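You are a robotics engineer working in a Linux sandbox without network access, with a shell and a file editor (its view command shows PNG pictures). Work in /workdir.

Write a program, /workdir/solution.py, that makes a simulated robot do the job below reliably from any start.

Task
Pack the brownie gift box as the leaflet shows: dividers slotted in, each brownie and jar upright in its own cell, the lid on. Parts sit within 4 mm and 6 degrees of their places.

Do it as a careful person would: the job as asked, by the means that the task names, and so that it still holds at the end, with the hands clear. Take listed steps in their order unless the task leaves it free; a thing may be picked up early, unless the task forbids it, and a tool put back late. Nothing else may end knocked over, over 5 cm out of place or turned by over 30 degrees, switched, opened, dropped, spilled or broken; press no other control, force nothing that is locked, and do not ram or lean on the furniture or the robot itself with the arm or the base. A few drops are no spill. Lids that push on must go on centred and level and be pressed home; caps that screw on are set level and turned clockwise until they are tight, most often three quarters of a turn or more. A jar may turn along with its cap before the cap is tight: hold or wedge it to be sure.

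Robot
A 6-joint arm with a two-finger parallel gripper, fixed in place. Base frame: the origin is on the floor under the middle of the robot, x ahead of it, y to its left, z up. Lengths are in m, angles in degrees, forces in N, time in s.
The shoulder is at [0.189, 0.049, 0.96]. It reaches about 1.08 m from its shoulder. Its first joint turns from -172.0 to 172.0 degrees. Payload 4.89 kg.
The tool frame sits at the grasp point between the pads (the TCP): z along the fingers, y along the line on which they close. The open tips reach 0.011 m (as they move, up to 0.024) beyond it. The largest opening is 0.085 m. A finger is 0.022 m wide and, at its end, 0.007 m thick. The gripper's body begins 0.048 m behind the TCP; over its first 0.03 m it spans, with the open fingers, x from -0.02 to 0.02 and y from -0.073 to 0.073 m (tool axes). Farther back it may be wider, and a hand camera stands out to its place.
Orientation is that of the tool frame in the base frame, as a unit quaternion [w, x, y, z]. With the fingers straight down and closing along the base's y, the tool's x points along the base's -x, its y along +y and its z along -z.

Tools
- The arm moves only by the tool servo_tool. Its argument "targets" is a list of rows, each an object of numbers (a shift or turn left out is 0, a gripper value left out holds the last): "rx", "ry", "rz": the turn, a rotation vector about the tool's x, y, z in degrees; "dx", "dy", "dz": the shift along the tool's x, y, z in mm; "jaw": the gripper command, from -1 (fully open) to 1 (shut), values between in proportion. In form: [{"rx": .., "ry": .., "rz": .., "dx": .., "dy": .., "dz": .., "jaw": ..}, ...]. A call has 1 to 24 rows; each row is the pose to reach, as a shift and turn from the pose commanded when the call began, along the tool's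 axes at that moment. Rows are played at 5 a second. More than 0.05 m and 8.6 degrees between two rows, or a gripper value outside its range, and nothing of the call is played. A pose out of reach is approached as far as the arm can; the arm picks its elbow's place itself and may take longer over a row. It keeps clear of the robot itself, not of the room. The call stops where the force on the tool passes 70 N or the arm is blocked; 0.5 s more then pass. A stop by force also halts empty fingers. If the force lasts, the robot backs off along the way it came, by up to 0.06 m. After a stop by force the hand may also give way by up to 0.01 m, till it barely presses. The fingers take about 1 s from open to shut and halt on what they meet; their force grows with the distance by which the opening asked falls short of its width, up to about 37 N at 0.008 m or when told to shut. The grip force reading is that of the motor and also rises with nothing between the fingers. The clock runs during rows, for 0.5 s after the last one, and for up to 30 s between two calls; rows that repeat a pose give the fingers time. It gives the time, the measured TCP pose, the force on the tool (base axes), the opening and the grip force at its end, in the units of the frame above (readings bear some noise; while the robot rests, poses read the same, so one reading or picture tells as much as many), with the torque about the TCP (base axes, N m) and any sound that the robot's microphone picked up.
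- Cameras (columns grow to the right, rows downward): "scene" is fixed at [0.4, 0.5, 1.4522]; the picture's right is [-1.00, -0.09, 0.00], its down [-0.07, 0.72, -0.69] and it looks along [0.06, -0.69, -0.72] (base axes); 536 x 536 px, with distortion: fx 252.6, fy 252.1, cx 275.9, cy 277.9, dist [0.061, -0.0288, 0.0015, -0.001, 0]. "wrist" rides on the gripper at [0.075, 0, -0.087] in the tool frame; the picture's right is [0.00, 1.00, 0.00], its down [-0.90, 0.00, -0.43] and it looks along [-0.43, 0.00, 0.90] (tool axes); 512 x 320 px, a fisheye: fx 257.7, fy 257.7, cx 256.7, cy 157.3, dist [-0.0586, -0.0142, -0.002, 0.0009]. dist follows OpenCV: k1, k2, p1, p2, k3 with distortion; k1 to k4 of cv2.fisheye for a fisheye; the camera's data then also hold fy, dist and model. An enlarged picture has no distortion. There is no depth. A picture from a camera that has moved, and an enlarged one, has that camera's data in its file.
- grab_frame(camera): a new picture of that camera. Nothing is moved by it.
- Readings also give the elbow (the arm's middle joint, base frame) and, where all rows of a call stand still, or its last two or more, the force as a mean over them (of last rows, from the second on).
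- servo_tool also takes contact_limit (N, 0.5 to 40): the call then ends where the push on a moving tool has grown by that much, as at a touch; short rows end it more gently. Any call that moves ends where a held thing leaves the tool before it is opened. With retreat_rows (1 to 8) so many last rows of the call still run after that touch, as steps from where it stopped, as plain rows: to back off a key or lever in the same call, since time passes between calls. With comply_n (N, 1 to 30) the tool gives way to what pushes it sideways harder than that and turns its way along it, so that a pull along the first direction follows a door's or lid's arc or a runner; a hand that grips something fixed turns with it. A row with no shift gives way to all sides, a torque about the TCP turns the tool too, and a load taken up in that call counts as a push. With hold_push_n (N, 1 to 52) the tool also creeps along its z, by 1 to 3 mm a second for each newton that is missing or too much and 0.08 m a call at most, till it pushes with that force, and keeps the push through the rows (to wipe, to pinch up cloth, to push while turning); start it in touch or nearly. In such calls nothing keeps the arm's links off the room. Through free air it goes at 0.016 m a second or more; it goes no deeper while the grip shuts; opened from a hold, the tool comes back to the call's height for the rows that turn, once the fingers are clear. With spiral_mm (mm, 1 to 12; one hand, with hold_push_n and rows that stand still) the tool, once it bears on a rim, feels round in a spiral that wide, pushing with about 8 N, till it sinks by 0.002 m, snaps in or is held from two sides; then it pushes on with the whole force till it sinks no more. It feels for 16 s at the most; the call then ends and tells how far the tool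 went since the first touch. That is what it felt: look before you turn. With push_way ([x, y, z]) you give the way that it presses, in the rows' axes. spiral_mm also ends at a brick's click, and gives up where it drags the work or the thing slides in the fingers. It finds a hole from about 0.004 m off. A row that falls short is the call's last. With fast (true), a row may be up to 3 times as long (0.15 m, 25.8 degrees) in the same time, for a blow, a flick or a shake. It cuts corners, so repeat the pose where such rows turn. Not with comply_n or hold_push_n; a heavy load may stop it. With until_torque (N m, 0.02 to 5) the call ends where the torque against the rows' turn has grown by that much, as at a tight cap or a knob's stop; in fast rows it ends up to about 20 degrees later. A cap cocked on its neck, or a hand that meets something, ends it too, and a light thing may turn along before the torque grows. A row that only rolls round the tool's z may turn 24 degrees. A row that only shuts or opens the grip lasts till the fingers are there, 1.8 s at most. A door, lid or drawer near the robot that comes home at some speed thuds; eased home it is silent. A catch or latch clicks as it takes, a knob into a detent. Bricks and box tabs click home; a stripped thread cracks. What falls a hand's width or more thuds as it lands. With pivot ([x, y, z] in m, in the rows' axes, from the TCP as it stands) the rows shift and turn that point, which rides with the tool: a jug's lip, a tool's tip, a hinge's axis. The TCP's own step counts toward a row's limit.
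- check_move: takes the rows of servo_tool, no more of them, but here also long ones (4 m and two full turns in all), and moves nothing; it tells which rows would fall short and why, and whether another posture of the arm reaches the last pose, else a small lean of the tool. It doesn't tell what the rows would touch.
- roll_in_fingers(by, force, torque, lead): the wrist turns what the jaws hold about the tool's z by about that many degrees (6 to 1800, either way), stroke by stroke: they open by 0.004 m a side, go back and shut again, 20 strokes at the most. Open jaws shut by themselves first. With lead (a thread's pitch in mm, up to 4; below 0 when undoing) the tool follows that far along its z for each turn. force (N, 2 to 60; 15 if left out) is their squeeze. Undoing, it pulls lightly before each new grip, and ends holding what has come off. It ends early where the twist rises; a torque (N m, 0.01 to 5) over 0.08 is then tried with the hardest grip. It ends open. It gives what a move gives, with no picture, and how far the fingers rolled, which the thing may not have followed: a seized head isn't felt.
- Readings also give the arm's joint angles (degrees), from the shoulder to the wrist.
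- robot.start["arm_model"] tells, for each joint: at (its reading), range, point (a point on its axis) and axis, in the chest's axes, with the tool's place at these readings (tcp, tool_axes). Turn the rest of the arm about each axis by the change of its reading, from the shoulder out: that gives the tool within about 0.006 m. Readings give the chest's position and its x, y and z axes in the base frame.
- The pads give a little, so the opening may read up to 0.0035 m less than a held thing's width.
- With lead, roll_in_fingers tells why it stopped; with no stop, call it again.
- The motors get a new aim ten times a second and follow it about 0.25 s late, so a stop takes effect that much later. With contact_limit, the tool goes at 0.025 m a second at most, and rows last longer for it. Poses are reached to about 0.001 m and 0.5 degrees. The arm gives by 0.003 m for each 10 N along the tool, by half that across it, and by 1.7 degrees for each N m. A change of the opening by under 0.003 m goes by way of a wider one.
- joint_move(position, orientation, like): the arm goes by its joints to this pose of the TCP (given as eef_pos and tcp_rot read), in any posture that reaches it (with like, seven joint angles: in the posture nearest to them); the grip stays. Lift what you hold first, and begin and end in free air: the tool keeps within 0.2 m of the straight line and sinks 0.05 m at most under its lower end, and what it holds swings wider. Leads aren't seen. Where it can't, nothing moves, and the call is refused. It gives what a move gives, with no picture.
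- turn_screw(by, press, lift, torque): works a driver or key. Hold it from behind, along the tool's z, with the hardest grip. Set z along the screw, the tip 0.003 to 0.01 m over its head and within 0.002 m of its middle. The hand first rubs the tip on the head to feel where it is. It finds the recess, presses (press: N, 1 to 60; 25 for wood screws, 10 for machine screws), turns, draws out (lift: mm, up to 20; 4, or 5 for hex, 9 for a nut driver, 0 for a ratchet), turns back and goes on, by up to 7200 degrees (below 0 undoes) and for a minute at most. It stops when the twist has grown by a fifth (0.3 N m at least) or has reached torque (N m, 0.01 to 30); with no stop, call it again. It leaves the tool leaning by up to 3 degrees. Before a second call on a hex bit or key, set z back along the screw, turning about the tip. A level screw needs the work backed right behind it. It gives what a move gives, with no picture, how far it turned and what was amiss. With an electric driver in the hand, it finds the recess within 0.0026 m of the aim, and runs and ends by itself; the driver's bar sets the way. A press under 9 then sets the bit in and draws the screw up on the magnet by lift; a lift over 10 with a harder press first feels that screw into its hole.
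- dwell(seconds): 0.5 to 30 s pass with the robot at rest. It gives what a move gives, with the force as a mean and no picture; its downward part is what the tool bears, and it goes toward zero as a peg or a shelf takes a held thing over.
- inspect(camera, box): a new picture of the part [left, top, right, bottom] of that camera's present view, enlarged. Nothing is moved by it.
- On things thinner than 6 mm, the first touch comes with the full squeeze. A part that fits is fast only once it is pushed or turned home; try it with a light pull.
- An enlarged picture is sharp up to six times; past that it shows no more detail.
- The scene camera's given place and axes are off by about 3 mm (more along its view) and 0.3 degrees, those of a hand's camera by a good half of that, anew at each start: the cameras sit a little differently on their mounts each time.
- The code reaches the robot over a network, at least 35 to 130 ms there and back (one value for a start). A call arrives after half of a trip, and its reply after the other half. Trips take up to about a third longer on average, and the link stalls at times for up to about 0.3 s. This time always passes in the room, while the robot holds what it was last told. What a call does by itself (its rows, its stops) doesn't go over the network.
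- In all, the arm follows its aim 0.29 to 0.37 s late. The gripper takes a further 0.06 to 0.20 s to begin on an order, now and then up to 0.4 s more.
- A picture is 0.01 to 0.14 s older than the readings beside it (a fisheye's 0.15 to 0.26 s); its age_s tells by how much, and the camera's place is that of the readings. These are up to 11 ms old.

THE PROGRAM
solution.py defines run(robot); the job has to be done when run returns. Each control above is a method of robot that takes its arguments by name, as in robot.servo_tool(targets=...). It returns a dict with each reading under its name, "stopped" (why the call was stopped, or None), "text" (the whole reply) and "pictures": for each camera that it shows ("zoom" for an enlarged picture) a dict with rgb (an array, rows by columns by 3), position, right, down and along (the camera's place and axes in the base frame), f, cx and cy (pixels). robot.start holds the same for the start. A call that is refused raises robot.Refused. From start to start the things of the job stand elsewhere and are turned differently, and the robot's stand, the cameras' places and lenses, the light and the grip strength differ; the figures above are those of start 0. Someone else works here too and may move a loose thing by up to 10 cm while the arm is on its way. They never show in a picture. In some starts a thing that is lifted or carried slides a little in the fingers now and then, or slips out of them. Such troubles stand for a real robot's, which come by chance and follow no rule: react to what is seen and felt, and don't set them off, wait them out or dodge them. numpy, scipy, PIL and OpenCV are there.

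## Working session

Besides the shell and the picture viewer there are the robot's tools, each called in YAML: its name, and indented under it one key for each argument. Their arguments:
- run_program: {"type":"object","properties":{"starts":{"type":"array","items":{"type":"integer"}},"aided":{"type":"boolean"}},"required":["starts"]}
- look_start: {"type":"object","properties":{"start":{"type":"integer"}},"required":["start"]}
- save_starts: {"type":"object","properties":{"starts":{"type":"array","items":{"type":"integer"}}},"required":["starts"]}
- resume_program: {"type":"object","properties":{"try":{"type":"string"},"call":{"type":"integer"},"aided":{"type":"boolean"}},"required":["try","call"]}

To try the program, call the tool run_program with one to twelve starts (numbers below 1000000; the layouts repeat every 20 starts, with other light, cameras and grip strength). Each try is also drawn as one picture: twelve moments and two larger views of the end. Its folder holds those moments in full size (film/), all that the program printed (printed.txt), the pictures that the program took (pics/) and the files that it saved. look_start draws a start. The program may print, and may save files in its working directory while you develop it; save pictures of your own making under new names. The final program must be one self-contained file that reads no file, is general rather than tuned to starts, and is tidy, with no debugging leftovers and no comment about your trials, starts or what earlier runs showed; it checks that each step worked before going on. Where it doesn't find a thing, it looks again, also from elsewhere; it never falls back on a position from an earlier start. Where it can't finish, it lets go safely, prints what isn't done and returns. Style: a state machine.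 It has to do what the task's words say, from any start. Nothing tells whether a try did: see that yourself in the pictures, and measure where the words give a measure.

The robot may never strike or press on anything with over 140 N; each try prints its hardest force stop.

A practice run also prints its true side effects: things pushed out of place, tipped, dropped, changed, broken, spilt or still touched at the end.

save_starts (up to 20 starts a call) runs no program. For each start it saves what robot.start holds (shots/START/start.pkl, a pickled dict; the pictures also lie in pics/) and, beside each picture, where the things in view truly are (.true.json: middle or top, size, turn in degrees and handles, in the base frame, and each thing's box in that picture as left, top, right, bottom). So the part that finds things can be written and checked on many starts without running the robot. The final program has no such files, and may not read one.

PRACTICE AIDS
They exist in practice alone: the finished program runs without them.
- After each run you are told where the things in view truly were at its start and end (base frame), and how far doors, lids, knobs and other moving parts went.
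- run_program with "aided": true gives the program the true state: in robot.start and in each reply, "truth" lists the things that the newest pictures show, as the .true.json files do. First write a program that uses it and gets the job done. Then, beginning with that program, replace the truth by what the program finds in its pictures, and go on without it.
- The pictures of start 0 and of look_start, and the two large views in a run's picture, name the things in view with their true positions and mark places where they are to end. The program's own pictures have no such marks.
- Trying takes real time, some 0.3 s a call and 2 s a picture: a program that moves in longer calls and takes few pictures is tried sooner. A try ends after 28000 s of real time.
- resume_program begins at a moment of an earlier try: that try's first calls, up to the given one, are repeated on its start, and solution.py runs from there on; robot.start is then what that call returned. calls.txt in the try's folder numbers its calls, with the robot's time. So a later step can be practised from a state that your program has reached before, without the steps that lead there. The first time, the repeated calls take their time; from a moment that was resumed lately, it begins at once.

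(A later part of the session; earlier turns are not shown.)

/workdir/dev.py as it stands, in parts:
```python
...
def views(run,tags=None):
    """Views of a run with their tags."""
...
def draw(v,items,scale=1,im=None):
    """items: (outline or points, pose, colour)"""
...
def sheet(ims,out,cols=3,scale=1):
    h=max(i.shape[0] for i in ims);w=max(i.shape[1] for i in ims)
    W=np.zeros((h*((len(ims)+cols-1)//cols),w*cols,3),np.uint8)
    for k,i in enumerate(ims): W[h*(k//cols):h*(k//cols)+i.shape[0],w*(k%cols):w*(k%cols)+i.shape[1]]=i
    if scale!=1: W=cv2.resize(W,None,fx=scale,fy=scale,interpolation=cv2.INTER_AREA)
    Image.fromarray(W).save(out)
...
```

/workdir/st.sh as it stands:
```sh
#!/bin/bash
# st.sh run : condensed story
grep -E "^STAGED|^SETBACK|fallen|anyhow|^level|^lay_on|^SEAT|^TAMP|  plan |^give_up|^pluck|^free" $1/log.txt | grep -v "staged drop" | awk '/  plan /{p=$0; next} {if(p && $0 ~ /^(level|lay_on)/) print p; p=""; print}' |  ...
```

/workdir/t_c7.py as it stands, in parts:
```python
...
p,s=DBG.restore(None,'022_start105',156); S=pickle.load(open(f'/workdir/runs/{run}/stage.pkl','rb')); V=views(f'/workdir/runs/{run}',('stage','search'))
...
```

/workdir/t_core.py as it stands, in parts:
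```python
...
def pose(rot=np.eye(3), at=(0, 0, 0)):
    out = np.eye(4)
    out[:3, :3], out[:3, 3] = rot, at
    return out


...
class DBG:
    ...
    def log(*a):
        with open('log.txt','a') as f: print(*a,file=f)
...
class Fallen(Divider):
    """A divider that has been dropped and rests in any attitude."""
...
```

```bash
cd /workdir && cat > t_fb.py <<'EOF'
from dev import *; from t_core import *
import sys,re
ims=[]
for arg in sys.argv[1:]:
    run,_,k=arg.partition(':'); L=open(f'runs/{run}/log.txt').read()
    ms=list(re.finditer(r'anyhow (\[.*?\]) .*?\[(.*?)\] \[(.*?)\]',L)); m=ms[int(k or -1)]
    kind=re.findall(r'^(?:locate|search) (\w+)',L[:m.start()],re.M)[-1]
    f=lambda s:np.array(s.split(),float)
    P=pose(Rotation.from_rotvec(f(m[3]),degrees=True).as_matrix(),f(m[2])/1000); q=Fallen(kind,P)
    ims+=[draw(v,[(q.outline,P,(255,0,0))]) for v in views(f'runs/{run}',tuple(eval(m[1])))][:3:2]
sheet(ims,'v/a.png',4,.9)
EOF
for s in 90 12 47 68; do echo == $s; ./st.sh runs/030_start$s | grep -v "fallen" | awk '/anyhow/{k=$8$9; if(k==last) next; last=k} {print}' | cut -c1-110 | head -32; done; python t_fb.py 030_start90 030_start12 030_start47 030_start68
```

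```text
== 90
STAGED 0 0.73
 anyhow [23, 24, 25] 0.89 0.96 0.97 [493.5 30. 780.4] [-42.1 -90.2 72.1] lean 91
 anyhow [27, 28, 29] 0.84 0.96 0.96 [493.7 30. 780.5] [-42.2 -90.4 72. ] lean 91
SETBACK 192.5 grasp long the fingers did not close on the part None [-57. 90. 72.]
 anyhow [31, 32, 33] 0.81 0.96 0.91 [493.4 29. 781.4] [-41. -88.6 73.1] lean 89
 plan long 12.6 (13.583, 180.0, 0.0, 0.0, -88.831, 0.045, 0.035, 0.013, 0.048, 0.018)
lay_on_wall long #160
 anyhow [34, 35, 36] 0.84 0.88 0.97 [ 560.8 -158.9 786.8] [ -0.1 127.9 -126.7] lean 91
SETBACK 265.8 grasp long the fingers did not close on the part None [ -24. -113. 82.]
 anyhow [38, 39, 40] 0.9 0.92 0.94 [ 562. -134.7 787.3] [ -0.9 127. -127. ] lean 90
 plan long 7.5 (12.0, 180.0, 0.0, 0.0, -89.917, 0.045, 0.035, 0.013, 0.0, 0.018)
lay_on_wall long #239
 anyhow [44, 45, 46] 0.89 0.87 0.98 [ 560.7 -160.4 787. ] [ -0.8 127. -126.8] lean 90
 plan long 4.4 (4.5, 180.0, 0.0, 0.0, -45.0, 0.03, 0.003, 0.02, 0.025, 0.015)
level long #276
SEAT 385 long 0.9 -0.3 0.1 0 
STAGED 1 0.26
 anyhow [57, 58, 59] 0.78 0.84 1.0 [509.6 206.5 762.7] [ 13.6 108. 129.1] lean 80
 anyhow [61, 62, 63] 0.79 0.85 1.0 [509.7 206.5 762.4] [ 13.8 108.2 128.9] lean 80
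SETBACK 482.2 grasp long a move was cut short stopped in row 1: the force on [-55. 228. 61.]
 anyhow [65, 66, 67] 0.82 0.86 1.0 [509.7 206.2 762. ] [ 14.1 109.4 127.9] lean 81
SETBACK 508.2 grasp long a move was cut short stopped in row 1: the force on [-32. 224. 60.]
 anyhow [69, 70, 71] 0.73 0.87 0.96 [509.8 206. 762.4] [ 13.8 108. 129.1] lean 80
SETBACK 545.0 grasp long the fingers did not close on the part None [ -8. 218. 34.]
 anyhow [73, 74, 75] 0.79 0.84 0.96 [509.6 205.9 764.5] [ 13.6 104.8 131.4] lean 77
SETBACK 586.0 grasp long the fingers did not close on the part None [-56. 231. 40.]
 anyhow [77, 78, 79] 0.77 0.35 0.83 [509.5 205.2 760.7] [ 16.4 126.6 112.6] lean 97
SETBACK 626.3 grasp long the fingers did not close on the part None [-79. 235. 40.]
 anyhow [81, 82, 83] 0.8 0.84 0.96 [509.1 203.6 763.4] [ 13.9 106.6 130. ] lean 79
 plan long 10.7 (14.375, 180.0, 0.0, 0.0, 78.744, 0.045, 0.034, 0.013, -0.071, 0.018)
lay_on_wall long #530
SETBACK 663.7 put_back long a move was cut short stopped in row 10: the held th [-10. 121. 121.]
== 12
STAGED 0 0.72
 anyhow [21, 22, 23] 0.89 0.96 0.96 [450.3 33.9 778. ] [ -43.2 -100.3 71.6] lean 99
 anyhow [24, 25, 26] 0.89 0.95 0.97 [450.4 33.8 778.2] [ -43.1 -100.1 71.8] lean 99
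SETBACK 179.0 grasp long the fingers did not close on the part None [-52. 94. 72.]
 anyhow [28, 29, 30] 0.89 0.96 0.97 [449.3 33. 777.9] [ -43.1 -100.2 71.9] lean 99
 plan long 11.1 (13.583, 180.0, 0.0, 0.0, -99.12, 0.045, 0.035, 0.013, 0.048, 0.018)
lay_on_wall long #147
 anyhow [31, 32, 33] 0.82 0.87 0.92 [ 511.4 -158.4 786.9] [ -0.7 127.8 -126.4] lean 91
 plan long 4.7 (4.5, 180.0, 0.0, 0.0, -45.0, 0.03, 0.003, 0.02, 0.025, 0.015)
level long #178
SEAT 291 long 0.7 0.2 -0.6 0 
STAGED 1 0.8
 anyhow [44, 45, 46] 0.88 0.94 0.93 [491.4 4.9 780.8] [-38. -81.2 81.1] lean 80
 anyhow [47, 48, 49] 0.84 0.91 0.93 [491.3 5. 780.8] [-38.1 -81.3 81. ] lean 81
SETBACK 395.0 grasp long a move was cut short stopped in row 3: the held thi [-19. 89. 85.]
 anyhow [57, 58, 59] 0.83 0.94 0.94 [493.5 6.2 779.1] [-41.2 -83.1 77.7] lean 84
 anyhow [60, 61, 62] 0.83 0.94 0.94 [493.2 6.2 779.1] [-41.2 -83.2 77.6] lean 84
SETBACK 484.7 grasp long a move was cut short stopped in row 3: the held thi [-16. 92. 85.]
 anyhow [70, 71, 72] 0.81 0.9 0.92 [495.3 8.4 776.1] [-45.7 -86.1 72.8] lean 89
 anyhow [73, 74, 75] 0.82 0.96 0.92 [495.4 8.2 776.1] [-45.8 -86.2 72.7] lean 89
SETBACK 573.1 grasp long a move was cut short stopped in row 3: the held thi [-12. 92. 85.]
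 anyhow [83, 84, 85] 0.83 0.95 0.97 [497. 9.4 774.5] [-49.8 -88. 69.8] lean 93
 anyhow [86, 87, 88] 0.78 0.95 0.99 [496.9 9.5 774.3] [-50. -88.4 69.5] lean 93
SETBACK 657.1 grasp long the fingers did not close on the part None [-9. 93. 71.]
 anyhow [90, 91, 92] 0.82 0.97 0.94 [497.3 9.3 774.5] [-49.6 -88.2 70. ] lean 93
 plan long 10.4 (14.375, 180.0, 0.0, 0.0, -92.629, 0.045, 0.035, 0.013, 0.071, 0.018)
lay_on_wall long #499
 anyhow [93, 94, 95] 0.77 0.87 0.93 [ 508.6 -157.8 786.7] [ -0.1 127.3 -127.1] lean 90
SETBACK 732.6 grasp long the fingers did not close on the part None [ -25. -110. 83.]
 anyhow [97, 98, 99] 0.86 0.86 0.94 [ 506.1 -140.8 786.8] [ -8.3 -123.2 123.4] lean 90
 anyhow [100, 101, 102] 0.83 0.86 0.93 [ 506. -140.9 787.1] [ -8.2 -123.4 123.2] lean 90
 plan long 7.6 (12.0, 180.0, 0.0, 0.0, -90.076, 0.045, 0.035, 0.013, 0.0, 0.018)
== 47
STAGED 0 0.94
SEAT 115 long 0.2 -1.0 -0.5 0 UNNAMED
SEAT 120 long 0.2 -0.1 1.6 0 
SEAT 127 long 0.0 -0.6 1.4 0 UNNAMED
SETBACK 127.1 check long the part is not in its place None [ 41. 0. 199.]
 anyhow [26, 27, 28] 0.87 0.5 0.83 [520.9 -79.3 769.9] [77.6 67.8 77.1] lean 92
 anyhow [29, 30, 31] 0.86 0.77 0.94 [521.1 -79.2 769.5] [76.1 64.9 79.2] lean 89
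 plan long 5.7 (15.167, 180.0, 0.0, 0.0, 89.417, 0.045, 0.035, 0.013, 0.095, 0.018)
lay_on_wall long #143
 anyhow [32, 33, 34] 0.91 0.9 0.94 [ 510.9 -210.2 787. ] [90.2 0.7 0.6] lean 90
 plan long 5.1 (4.5, 0.0, 0.0, 0.0, -45.0, 0.03, 0.003, 0.02, 0.025, 0.015)
level long #176
SEAT 294 long 0.8 -0.1 0.4 0 
STAGED 1 0.76
 anyhow [45, 46, 47] 0.86 0.81 0.87 [485.2 -41.4 783.7] [-34.7 -79.5 84.2] lean 77
 anyhow [50, 51, 52] 0.9 0.94 0.94 [485.2 -41.3 783.6] [-34.6 -79.5 84.2] lean 77
 plan long 3.2 (12.792, 180.0, 0.0, 0.0, -76.706, 0.045, 0.034, 0.013, 0.024, 0.018)
lay_on_wall long #280
 anyhow [53, 54, 55] 0.89 0.84 0.98 [ 511.2 -210.7 787.3] [ -0.5 126.8 -127.4] lean 90
 plan long 5.5 (4.5, 180.0, 0.0, 0.0, -45.0, 0.03, 0.003, 0.02, 0.025, 0.015)
level long #310
SEAT 479 long 0.9 0.4 0.5 0 
STAGED 2 0.45
 anyhow [66, 67, 68] 0.72 0.96 0.97 [464.3 30.6 746.9] [110. 2.3 3.9] lean 110
SEAT 598 shor 0.9 0.6 0.1 0 
SETBACK 601.0 locate short the part is not where it was None [-68. 162. 117.]
SETBACK 609.7 locate short the part is not where it was None [-52. 140. 117.]
SETBACK 620.0 locate short the part is not where it was None [-69. 158. 116.]
SETBACK 629.9 locate short the part is not where it was None [-70. 151. 117.]
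SETBACK 638.9 locate short the part is not where it was None [-58. 138. 117.]
SETBACK 647.5 locate short the part is not where it was None [-59. 136. 118.]
SETBACK 653.1 locate short there is no room for the fingers None [-74. 124. 203.]
== 68
STAGED 0 0.83
 anyhow [23, 24, 25] 0.86 0.74 0.83 [ 637.9 -108.5 805. ] [ 9. -13. 96.8] lean 14
 plan long 6.4 (0.0, 180.0, 0.0, 0.0, 0.0, 0.016, 0.003, 0.016, 0.025, 0.015)
level long #136
SEAT 238 long 0.8 -0.1 0.0 0 
STAGED 1 0
 anyhow [41, 42, 43] 0.66 0.86 0.73 [644.2 175.5 779.4] [ -1.2 -5.9 155. ] lean 4
 anyhow [46, 47, 48] 0.65 0.89 0.71 [644.1 175.5 779.1] [ -1.2 -5.8 155. ] lean 4
 plan long 4.8 (0.0, 180.0, 0.0, 0.0, 0.0, 0.016, 0.003, 0.016, 0.025, 0.015)
level long #241
SEAT 380 long 0.7 -1.0 -0.4 0 
STAGED 2 0.56
 anyhow [59, 60, 61] 0.78 0.92 0.97 [653.7 -23.4 756.2] [63.1 0.2 -0.1] lean 63
SEAT 495 shor 0.8 0.2 0.4 0 
STAGED 3 0
 anyhow [75, 76, 77] 0.63 0.8 0.45 [599.3 80.2 779.3] [ -0.2 -0.8 155.2] lean 1
 anyhow [80, 81, 82] 0.63 0.91 0.39 [599.4 80.2 779.3] [ -0.1 -0.7 155.2] lean 1
 plan short 6.1 (0.0, 180.0, 0.0, 0.0, 0.0, 0.016, 0.003, 0.016, 0.0, 0.015)
level short #432
SEAT 631 shor 0.9 0.5 -0.1 0 
SETBACK 631.2 locate short there is no room for the fingers None [-15. -1. 202.]
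 anyhow [92, 93, 94] 0.79 0.89 1.0 [653.7 -23.4 755.9] [63.3 0.2 -0. ] lean 63
SETBACK 692.4 locate short there is no room for the fingers None [ 85. -339. 165.]
 anyhow [104, 105, 106] 0.9 0.83 1.0 [653.6 -22.8 756.2] [61.3 0.1 0.1] lean 61
SETBACK 753.7 locate short there is no room for the fingers None [-17. 149. 204.]
 anyhow [114, 115, 116] 0.88 0.84 0.97 [653.7 -23. 756.2] [62. 0.1 0.1] lean 62
SETBACK 806.8 locate short there is no room for the fingers None [-13. 151. 204.]
 anyhow [124, 125, 126] 0.76 0.94 1.0 [653.8 -23.5 755.7] [63.6 0.2 0. ] lean 64
SETBACK 865.5 locate short there is no room for the fingers None [ 85. -339. 165.]
 anyhow [136, 137, 138] 0.84 0.8 0.97 [653.7 -22.8 756.7] [61.5 0.2 0. ] lean 61
SETBACK 929.7 locate short there is no room for the fingers None [ 85. -336. 165.]
 anyhow [148, 149, 150] 0.85 0.7 1.0 [653.6 -22.9 757.1] [61.4 0.2 0. ] lean 61
```

View /workdir/v/a.png

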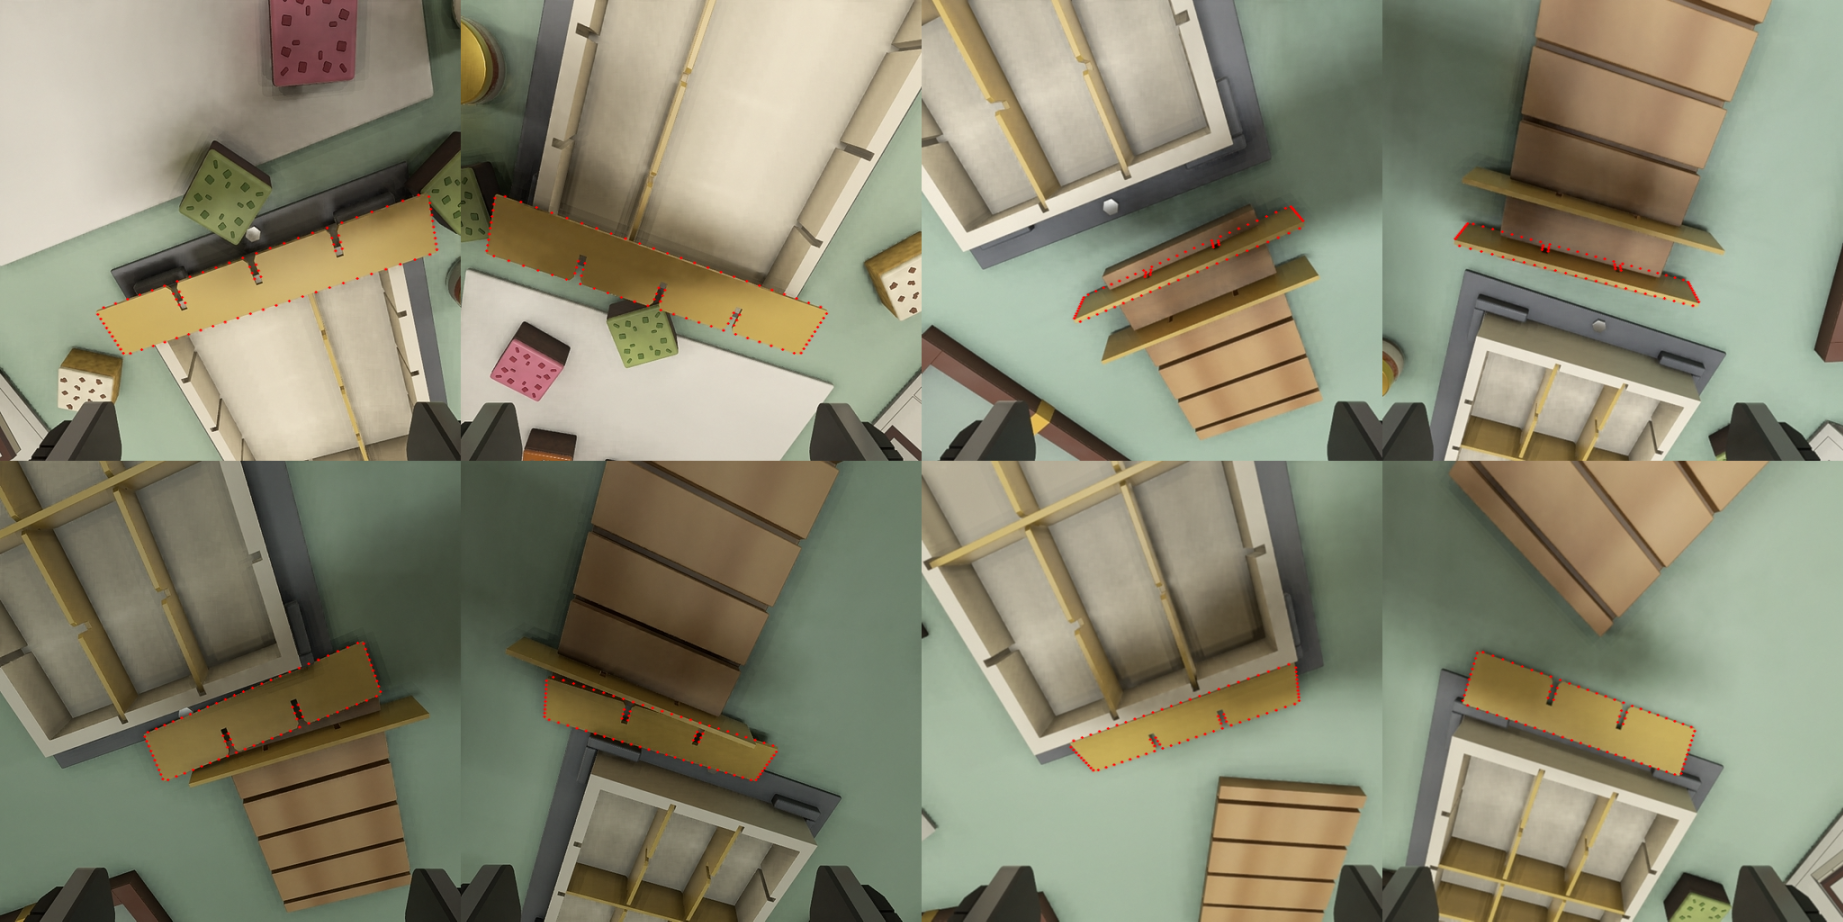

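```bash
cd /workdir; wc -l src/*; cat build.sh final.sh; cat src/00_head.txt; cat src/80_job*
```

```text
     6 src/00_head.txt
    76 src/05_dbg.py
   119 src/10_geom.py
    99 src/20_arm.py
   165 src/30_view.py
   189 src/40_fit.py
   128 src/50_motion.py
   124 src/55_room.py
   387 src/60_parts.py
   224 src/65_find.py
   216 src/70_bench.py
   438 src/80_job.py
  2171 total
#!/bin/bash
# build.sh [main]: development build
cd /workdir; cat src/10_geom.py src/05_dbg.py $(ls src/[2-9]*.py) $1 > solution.py; cp solution.py t_core.py
#!/bin/bash
# builds the clean program into $1 (default solution.py)
out=${1:-solution.py}
cat src/00_head.txt src/10_geom.py src/[2-9]*.py | grep -v '# DBG$' > $out
python -m py_compile $out && grep -c DBG $out; awk 'length>120{n++} END{print n+0, "long lines of", NR}' $out
python -m pyflakes $out 2>/dev/null
"""Packs the brownie gift box: dividers, jars, brownies and lid, in the leaflet's order.

The hand camera finds and measures everything by fitting the things' edges to its pictures.
`Packer`, at the end of the file, is the state machine that does the job.
"""


# ---------------------------------------------------------------- the job

MOST_SETBACKS = 8
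RELEASE_GAP = 10 * MM
GIVE = 0.3 * MM  # by how much the arm gives for each newton along the tool
NAMES = {"long": "long divider", "short": "short divider", "toffee": "toffee brownie",
         "pistachio": "pistachio brownie", "raspberry": "raspberry brownie"}


class Packer(Bench):
    """The state machine. Each state does one thing, checks it and returns the next state.
    A state that fails raises Setback, which leads to the state in `fallback`."""

    def __init__(self, robot):
        super().__init__(robot)
        self.robot, self.steps = robot, packing_order()
        self.views = [View(robot.start["pictures"]["scene"]), self.arm.lens]
        self.fallback, self.setbacks, self.nudges = self.look_around, 0, 0
        self.part = self.hold = self.seat_turn = self.last_seen = None
        self.pressed = False

    def run(self, state):
        while state:
            DBG.tag = state.__name__; DBG.log(state.__name__, self.steps[0].kind if self.steps else '', f'#{DBG.ncall}'); DBG.snap(self, state.__name__)  # DBG
            try:
                state = state()
            except (Setback, self.robot.Refused) as setback:
                self.setbacks += 1
                DBG.log('SETBACK', self.arm.reply['time'], state.__name__, self.steps[0].kind if self.steps else '', setback, str(self.arm.reply.get('stopped'))[:30], np.round(apply(inv(self.table), self.arm.tool[:3, 3]) * 1000) if self.box is not None else '')  # DBG
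                state = self.fallback if self.setbacks < MOST_SETBACKS else self.give_up

    @property
    def step(self):
        """The part that is due, at its place in the box."""
        return self.steps[0].at(self.box @ self.steps[0].pose)

    def cell_walls(self):
        return box_walls(self.box) + [part.blocks[0].moved(self.box) for part in self.done if isinstance(part, Divider)]

    # ---- getting to know the table

    def find_box(self):
        chart = Chart(shift(z=TABLE_HEIGHT + RIM_HEIGHT), (-0.3, 1), (-0.9, 0.9), 4 * MM)
        if not any(self.confirm_box(guess) for _, guess in find_box(self.views, chart, np.arange(-90, 90, 3.0), 2)):
            raise Setback("the box is not in view")
        self.views = [self.arm.look()]
        self.white = find_white(self.views[0], self.table)
        self.map_fixtures(self.views, doubt=0.06)
        self.fallback = self.measure_box
        return self.measure_box

    def look_around(self):
        """Takes new pictures from high up, in another direction each time."""
        yaw = (0, -35, 35, -70)[self.setbacks % 4]
        self.box, foot = None, self.arm.kinematics.foot
        self.go(shift(*foot[:2], TABLE_HEIGHT + 0.38) @ turn(z=yaw) @ shift(x=0.42) @ FINGERS_DOWN, FULL_OPENING)
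        self.views = [View(self.robot.grab_frame(camera="scene")["pictures"]["scene"]), self.arm.look()]
        return self.find_box

    def measure_box(self):
        """Measures the box from four sides, together with the camera's place on its mount."""
        views = []
        for yaw, slant, bearing in ((0, 3, 15), (90, 18, 18), (-90, 18, 18), (0, 30, 18)):
            self.go(sighting(self.box[:3, 3], 0.22 + 0.01 * self.setbacks, heading(self.box) + yaw, slant, bearing))
            views.append(self.arm.look(self.rim_corners(6 * MM)))
        fit = fit_box(views, self.box)
        DBG.log('      CAL', round(fit.support('rim'), 2), round(fit.support('slot'), 2), DBG.P(fit.pose), DBG.P(fit.correction))  # DBG
        DBG.save('box', (fit.pose, fit.correction))  # DBG
        if fit.support() < 0.75 - 0.04 * self.setbacks:
            raise Setback("the box could not be measured")
        self.arm.correction = fit.correction
        self.set_box(fit.pose)
        self.fallback = self.survey
        return self.survey

    def survey(self):
        views = [view for spot in SURVEY_SPOTS for view in self.glance(spot, 0.2, 0.38, 10 * self.setbacks)]
        self.map_fixtures(views + self.views, doubt=0.01)
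        self.map_rack(views)
        self.map_lid(views)
        self.map_sweets(views)
        self.map_strays(views)
        self.map_bare_table(views)
        DBG.log('      MAP', len(self.room.parts), [part.kind[:4] for part in self.room.parts])  # DBG
        self.fallback, self.setbacks = self.recover, 0
        return self.locate

    # ---- one part after the other

    def candidates(self):
        """The mapped parts that could be the one that is due; a toppled sweet comes last."""
        step, parts = self.step, self.mapped(self.step.kind)
        if not isinstance(step, Sweet):
            return parts[:1 + any(isinstance(part, Fallen) for part in parts)]
        return parts or [part for part in self.room.parts if isinstance(part, Toppled) and part.round == step.round]

    def locate(self):
        """Hovers over the part that is due and measures it and its neighbours afresh."""
        candidates = self.candidates()
        if not candidates:
            return self.search
        plans = [(*plan, part) for part in candidates if (plan := self.room.plan_grasp(part))]
        if not plans:
            self.last_seen = candidates[0].pose
            self.room.parts.remove(candidates[0])
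            raise Setback("there is no room for the fingers")
        _, hold, part = min(plans, key=lambda plan: (not isinstance(plan[2], Fallen), plan[0]))
        self.last_seen = part.pose
        if isinstance(part, Fallen):
            self.room.parts.remove(part)
            self.part = self.measure_fallen(part)
        else:
            self.go(part.approach(part.pose @ hold.tool(), HOVER), max(hold.opening, 30 * MM))
            view = self.arm.look(part.bounds(0.05 if isinstance(part, Sweet) else 0.015))
            self.part = self.remeasure(part, [view])
            self.map_sweets([view], sure=[self.part])
        if self.part is None:
            raise Setback("the part is not where it was")
        return self.locate if apart(part.pose, self.part.pose) > 10 * MM else self.grasp

    def search(self):
        """Looks for the part that is due: where it was last seen, then all over the table."""
        step, looks = self.step, [(spot, 0.19, 0.34) for spot in SURVEY_SPOTS]
        if self.last_seen is not None:
            spot = (inv(self.table) @ self.last_seen)[:2, 3]
            looks = [(spot, 0.16, 0.3)] + sorted(looks, key=lambda look: np.linalg.norm(look[0] - spot))
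        views, needed = [], sum(other.kind == step.kind for other in self.steps)
        for look in looks:
            new = self.glance(*look, yaw=(0, 0, 40, -40)[self.setbacks % 4])
            views += new
            if new and isinstance(step, Divider):
                self.map_rack(views)
            elif new and isinstance(step, Lid):
                self.map_lid(new)
            self.map_sweets(new)
            if len(self.mapped(step.kind)) >= needed:
                return self.locate
        if views and isinstance(step, Divider):
            self.map_fallen(views, step.kind)
        if views:
            self.map_strays(views)
        if not self.candidates():
            raise Setback("the part is nowhere to be seen")
        return self.locate

    def grasp(self):
        plan = self.room.plan_grasp(self.part)
        if plan is None:
            raise Setback("there is no room for the fingers")
        self.hold = hold = plan[1]
        tool = self.part.pose @ hold.tool()
        if isinstance(self.part, Fallen):
            self.go(self.part.approach(tool, HOVER), hold.opening)
        self.go(self.part.approach(tool, 25 * MM), hold.opening, skip=[self.part])
        self.room.misses.append(tool)
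        self.move(tool, contact_limit=6)
        if isinstance(self.part, Fallen):
            self.arm.move(self.part.pose @ self.part.snug(hold).tool(), step=2 * MM, contact_limit=3)
        self.arm.grip(self.part.squeeze(hold))
        if not self.holding():
            raise Setback("the fingers did not close on the part")
        self.room.misses.pop()
        self.room.parts.remove(self.part)
        self.hold, self.pressed = self.part.closed(hold), False
        self.part = self.part.at(tool @ inv(self.hold.tool()))
        x, _, z = (inv(self.arm.tool) @ tool)[:3, 3]
        self.load = self.part.at(shift(x, 0, z) @ inv(self.hold.tool()))
        self.racked = [slot for slot in self.racked if slot not in self.slots_of(self.part)]
        self.move(shift(z=20 * MM) @ self.arm.aim, shift(z=HOVER) @ self.arm.aim, step=25 * MM, rest=0)
        return self.carry

    def holding(self):
        return abs(self.arm.opening - self.hold.width) < min(3.5 * MM, self.hold.width / 2) \
            and self.arm.reply["finger_force"] > 4

    def seat_tool(self, yaw):
        """The tool's pose with the load in its place, turned by `yaw`."""
        return self.step.pose @ turn(z=yaw) @ inv(self.load.pose)

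    def over_seat(self, yaw, height):
        """The tool's pose with the load over its place and its foot this high above the rim."""
        return shift(z=height - self.steps[0].pose[2, 3] + self.load.height) @ self.seat_tool(yaw)

    def release_tool(self, yaw):
        """The tool's pose for letting go. The fingers do not fit into a cell and stop just above it."""
        tool = self.seat_tool(yaw)
        if not isinstance(self.step, Sweet):
            return tool
        hand = np.vstack([apply(inv(self.box) @ tool, hand_skin(self.hold.width + gap)) for gap in (0, RELEASE_GAP)])
        hand = hand[(np.abs(hand[:, :2]) < BOX_HALF + 5 * MM).all(1)]
        tops = np.where((np.abs(hand[:, :2]) < BOX_INNER - 2 * MM).all(1), Divider.height - BOX_DEPTH, 0)
        return shift(z=max((tops - hand[:, 2]).max() + 1.2 * MM, 0)) @ tool

    def carry(self):
        if isinstance(self.load, Toppled):
            return self.set_aside
        if isinstance(self.load, Fallen):
            return self.lay_on_wall if Fallen.flat(self.hold) else self.level
        now, skin = swing_twist(self.arm.aim @ FINGERS_DOWN)[1], hand_skin(self.hold.opening)

        def merit(yaw):
            tool = self.release_tool(yaw)
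            gap = min(self.room.clearance(t, skin, ["box", "jig"]) for t in (tool, self.over_seat(yaw, 25 * MM)))
            swing = abs(wrap(swing_twist(tool @ FINGERS_DOWN)[1] - now))
            return 3 * min(gap, 15 * MM) - (tool @ self.load.pose)[2, 3] - swing / 90 * MM

        self.seat_turn = max(self.step.turns, key=merit)
        inset = 25 * MM * isinstance(self.load, Divider)  # shows its end against the box's plain floor
        self.go(self.over_seat(self.seat_turn, 25 * MM) @ shift(-inset, inset / 2))
        return self.align

    def align(self):
        """Measures how the part sits between the fingers."""
        part = self.load.at(self.arm.tool @ self.load.pose)
        view = self.arm.look(part.bounds(12 * MM))
        fit = part.fit_held(view)
        DBG.log('      held', round(fit.support(), 2), round(fit.support('end'), 2), DBG.P(inv(part.pose) @ fit.pose))  # DBG
        if fit.support() < 0.72 or isinstance(part, Divider) and fit.support("end") < 0.5 or not self.holding():
            raise Setback("the part is not seen in the fingers")
        self.load = part.at(inv(view.tool) @ fit.pose)
        if isinstance(part, Divider):
            self.track_box(view, part.blocks)
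        return self.set_aside if self.hold.roll else self.insert

    def insert(self):
        """Feels the part into its opening, then presses it home or lowers it as far as it goes."""
        yaw, press = self.seat_turn, self.step.press
        goal = self.release_tool(yaw)
        self.move(self.over_seat(yaw, 22 * MM), step=15 * MM)
        entered = (self.arm.move(self.over_seat(yaw, 4 * MM), step=5 * MM, contact_limit=5)
                   and self.arm.move(self.over_seat(yaw, -6 * MM), step=2 * MM, contact_limit=5))
        if entered:
            self.arm.move(shift(z=-GIVE * 1.3 * press) @ goal, step=5 * MM, contact_limit=press or 5)
        short = self.arm.tool[2, 3] - goal[2, 3]
        DBG.log('      insert', entered, DBG.P(inv(self.step.pose @ turn(z=self.seat_turn)) @ self.arm.tool @ self.load.pose), round(short * 1000, 1), self.arm.force)  # DBG
        if not entered or short > self.step.slack or not self.holding():
            raise Setback("the part did not go in")
        self.pressed = abs(short) < 2.5 * MM
        return self.confirm if isinstance(self.load, Sweet) else self.release

    def confirm(self):
        """Makes sure that a sweet has not caught on an edge and swung round between the fingers."""
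        part = self.load.at(self.arm.tool @ self.load.pose)
        view = self.arm.look(part.bounds(12 * MM))
        fit = Fit([view], part.outline, part.pose, (1.5, 1.5, 1.5, 2, 2, 2), (2, 1.2, 0.8), self.cell_walls())
        DBG.log('      confirm', round(fit.support(), 2), DBG.P(inv(part.pose) @ fit.pose))  # DBG
        if fit.support() < 0.55:
            raise Setback("the part has turned in the fingers")
        return self.release

    def release(self):
        self.arm.grip(self.hold.width + RELEASE_GAP)
        self.load, self.last_seen = None, self.step.pose
        self.move(shift(z=40 * MM) @ self.arm.aim, rest=0)
        return self.check

    def check(self):
        """Looks into the box, from several sides if need be; the step is done if the part sits right."""
        now = swing_twist(self.arm.aim @ FINGERS_DOWN)[1]
        yaws = sorted(heading(self.box) + np.arange(-90, 181, 90), key=lambda yaw: abs(wrap(yaw - now)))
        if not any(self.see_seated(yaws[attempt:], slant) for attempt, slant in enumerate((0, 10, 20))):
            raise Setback("the part is not in its place")
        error = inv(self.step.pose) @ self.part.pose
        if isinstance(self.part, Sweet):
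            if self.nudges < 4 and abs(heading(error)) > 3.5:
                return self.square
            if self.nudges < 6 and np.linalg.norm(error[:3, 3]) > 2.8 * MM:
                return self.centre
        elif not self.pressed or error[2, 3] > 3 * MM and self.nudges < 2:
            return self.tamp
        if np.linalg.norm(error[:3, 3]) > 4 * MM or abs(heading(error)) > 6:
            raise Setback("the part sits askew")
        self.done.append(self.steps.pop(0))
        self.setbacks, self.nudges, self.last_seen = 0, 0, None
        return self.locate if self.steps else self.finish

    def see_seated(self, yaws, slant):
        """Measures the box and the part that is due in it; tells whether that part is there."""
        if isinstance(self.step, Sweet):
            view = self.look_at(self.step.bounds(8 * MM), 0.22, yaws, (slant, slant + 10))
            self.track_box(self.arm.look(self.rim_corners(8 * MM)))
            fit = self.step.fit_seated(view, self.cell_walls())
            seated = sweet_kind([view], fit.pose, self.step.round, self.white, ()) == self.step.kind
        else:
            view = self.look_at(self.rim_corners(8 * MM), 0.25, yaws, (slant + 14, 30))
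            if isinstance(self.step, Divider):
                self.track_box(view)
            fit = self.step.fit_seated(view, ())
            seated = isinstance(self.step, Lid) or golden([view], self.step.at(fit.pose).top(), self.white) > 0.5
        step = self.step  # DBG
        DBG.seat(f'{self.arm.reply["time"]:.0f}', step.kind[:4], f'{fit.support("top", "seam"):.1f}', *np.round((inv(step.pose) @ fit.pose)[:2, 3] * 1000, 1), round(heading(inv(step.pose) @ fit.pose)), '' if seated else 'UNNAMED')  # DBG
        self.part = self.step.at(fit.pose)
        return seated and fit.support("top", "seam") > 0.5

    def facing(self):
        """The number of quarter turns of the part that line it up with the hand, as a turn."""
        yaw = swing_twist(self.arm.aim @ FINGERS_DOWN)[1] - heading(self.step.pose)
        return turn(z=90 * round(yaw / 90))

    def point_at(self, spot):
        """Brings the shut fingers to just above a spot; returns the pose at which they touch it."""
        touch = spot @ shift(z=tip_reach(0)) @ FINGERS_DOWN
        self.nudges += 1
        self.go(shift(z=25 * MM) @ touch, 0.0)
        return touch

    def tamp(self):
        """Presses a divider or the lid home with the finger tips and checks its height by touch."""
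        step = self.step
        touch = self.point_at(step.pose @ self.facing() @ shift(z=Lid.bow[2] * isinstance(step, Lid)))
        self.arm.move(shift(z=-GIVE * 1.3 * step.press) @ touch, step=5 * MM, contact_limit=step.press)
        proud = self.arm.tool[2, 3] - touch[2, 3]
        DBG.say('TAMP', round(proud * 1000, 1), end='; ')  # DBG
        self.move(shift(z=40 * MM) @ self.arm.aim, step=20 * MM, rest=0)
        self.pressed = abs(proud) < 3 * MM
        if not self.pressed:
            self.room.parts.insert(0, step.at(shift(z=proud) @ step.pose))
            raise Setback("the part does not go home")
        return self.check

    def centre(self):
        """Draws a sweet to the middle of its cell."""
        return self.drag(np.eye(4), np.eye(4))

    def square(self):
        """Draws a turned brownie by its trailing side into a corner of its cell, whose walls square it."""
        side = np.sign(heading(inv(self.step.pose) @ self.part.pose))
        return self.drag(shift(-3 * MM, 11 * MM * side), shift(6 * MM, 4 * MM * side))

    def drag(self, spot, goal):
        """Moves a sweet to `goal` in its cell with a light touch of the shut fingers on a spot of its top."""
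        now, wanted = self.part.pose @ self.facing(), self.step.pose @ self.facing() @ goal
        self.arm.move(shift(z=1.5 * MM) @ self.point_at(now @ spot), step=6 * MM, contact_limit=3)
        self.arm.follow([self.arm.aim] * 6, hold_push_n=4)
        self.arm.move(wanted @ inv(now) @ self.arm.aim, step=MM, hold_push_n=4)
        self.move(shift(z=40 * MM) @ self.arm.aim, step=20 * MM, rest=0)
        return self.check

    # ---- setbacks and the end

    def recover(self):
        if self.load and self.holding():
            if isinstance(self.load, Sweet) and self.setbacks % 2 == 0:
                return self.set_aside
            return self.put_back if self.setbacks == 5 else self.lift_out
        dropped, self.load = self.load, None
        if self.arm.opening < FULL_OPENING - 5 * MM and self.hold:
            self.arm.grip(max(self.hold.opening, self.arm.opening))
        if dropped:
            self.last_seen = self.arm.tool
        self.rise()
        if dropped and apart(self.last_seen, self.step.pose) < 0.08:
            return self.check
        return self.locate if self.last_seen is None else self.search

    def rise(self):
        self.arm.move(shift(z=max(self.room.hub[2, 3] - 0.03 - self.arm.aim[2, 3], 0)) @ self.arm.aim, step=20 * MM)

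    def lift_out(self):
        self.rise()
        return self.level if type(self.load) is Divider else self.carry

    def level(self):
        """Stands a divider on the box's near wall and takes a new grip, in case it has slid."""
        wall = self.box @ shift(-(BOX_HALF[0] + BOX_INNER[0]) / 2, 0, Divider.height) @ turn(z=90)
        now = swing_twist(self.arm.aim @ FINGERS_DOWN)[1]
        self.hold = self.hold._replace(bite=18 * MM)
        upright = inv(self.hold.tool())
        tool = min((wall @ turn(z=yaw) @ inv(upright) for yaw in self.load.turns),
                   key=lambda tool: abs(wrap(swing_twist(tool @ FINGERS_DOWN)[1] - now)))
        self.go(shift(z=30 * MM) @ tool)
        self.arm.move(tool, step=4 * MM, contact_limit=4)
        self.arm.grip(self.hold.width + 3.5 * MM)
        self.move(tool, step=4 * MM, contact_limit=8)
        self.arm.grip(0)
        self.load = Divider(self.load.kind, shift(z=self.arm.tool[2, 3] - tool[2, 3]) @ upright)
        self.move(shift(z=25 * MM) @ self.arm.aim, step=15 * MM, rest=0)
        return self.carry

    def lay_on_wall(self):
        """Lays a flat divider on a wall of the box with its top edge standing out, for a finger to get under."""
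        face = UP * np.sign((self.arm.tool @ self.load.pose)[2, 1])
        for slide, (out, along) in itertools.product((0, 15 * MM, -15 * MM), SIDES[::-1]):
            edge = out * (*BOX_HALF + 13 * MM, 0) + along * slide + UP * self.load.half[1]
            part = self.load.at(self.box @ pose(np.column_stack([np.cross(face, out), face, out]), edge))
            tool, plan = part.pose @ inv(self.load.pose), self.room.plan_grasp(part)
            if plan and not Fallen.flat(plan[1]) and self.room.reachable(shift(z=HOVER) @ tool, tool) \
                    and self.room.clearance(tool, self.skin(self.hold.opening), ["box"]) > 5 * MM:
                self.part = part
                return self.put_back
        raise Setback("there is no room to turn the divider up")

    def set_aside(self):
        """Sets a sweet down in the open, as near to upright as the hold allows, to be taken anew."""
        tip = 90 * np.sign(self.hold.tilt) * np.ceil((abs(self.hold.tilt) - 55) / 90)
        attitudes = [turn(z=heading(self.table) + yaw) @ turn(y=tip) @ turn(z=-self.hold.yaw)
                     for yaw in (90, -90, 45, -45, 135, -135, 0, 180)]
        tools = [self.load.resting(spot, attitude) @ inv(self.load.pose)
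                 for spot in self.free_spots()[:40:4] for attitude in attitudes]
        tool = self.room.roomiest(tools, hand_skin(self.hold.opening), ["table"])
        self.part = (Toppled if tip else Sweet)(self.load.kind, tool @ self.load.pose)
        return self.put_back

    def put_back(self):
        """Sets the part down at its place on the table."""
        tool = self.part.pose @ inv(self.load.pose)
        self.rise()
        self.go(shift(z=HOVER) @ tool)
        self.arm.move(shift(z=-3 * MM) @ tool, step=5 * MM, contact_limit=3)
        if self.arm.tool[2, 3] > tool[2, 3] + 14 * MM and self.setbacks < MOST_SETBACKS:
            self.bare = self.bare[np.linalg.norm(self.bare - self.part.pose[:3, 3], axis=1) > 0.08]
            raise Setback("something is in the way")
        self.arm.grip(self.hold.opening)
        self.load, self.last_seen = None, self.part.pose
        self.rise()
        self.room.parts.insert(0, self.part)
        return self.locate

    def give_up(self):
        try:
            if self.load and self.holding():
                self.put_back()
            self.load = None
            self.arm.grip(max(self.arm.opening, self.hold.opening if self.hold else 0))
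            self.rise()
        except (Setback, self.robot.Refused):
            print("The hand could not be brought clear.")
        print("Not done:", ", ".join(NAMES.get(step.kind, step.kind) for step in self.steps))

    def finish(self):
        print("The box is packed and its lid is on.")


def run(robot):
    DBG.save('start', robot.start); robot = DBG.Count(robot)  # DBG
    packer = Packer(robot)
    packer.run(packer.find_box)
```

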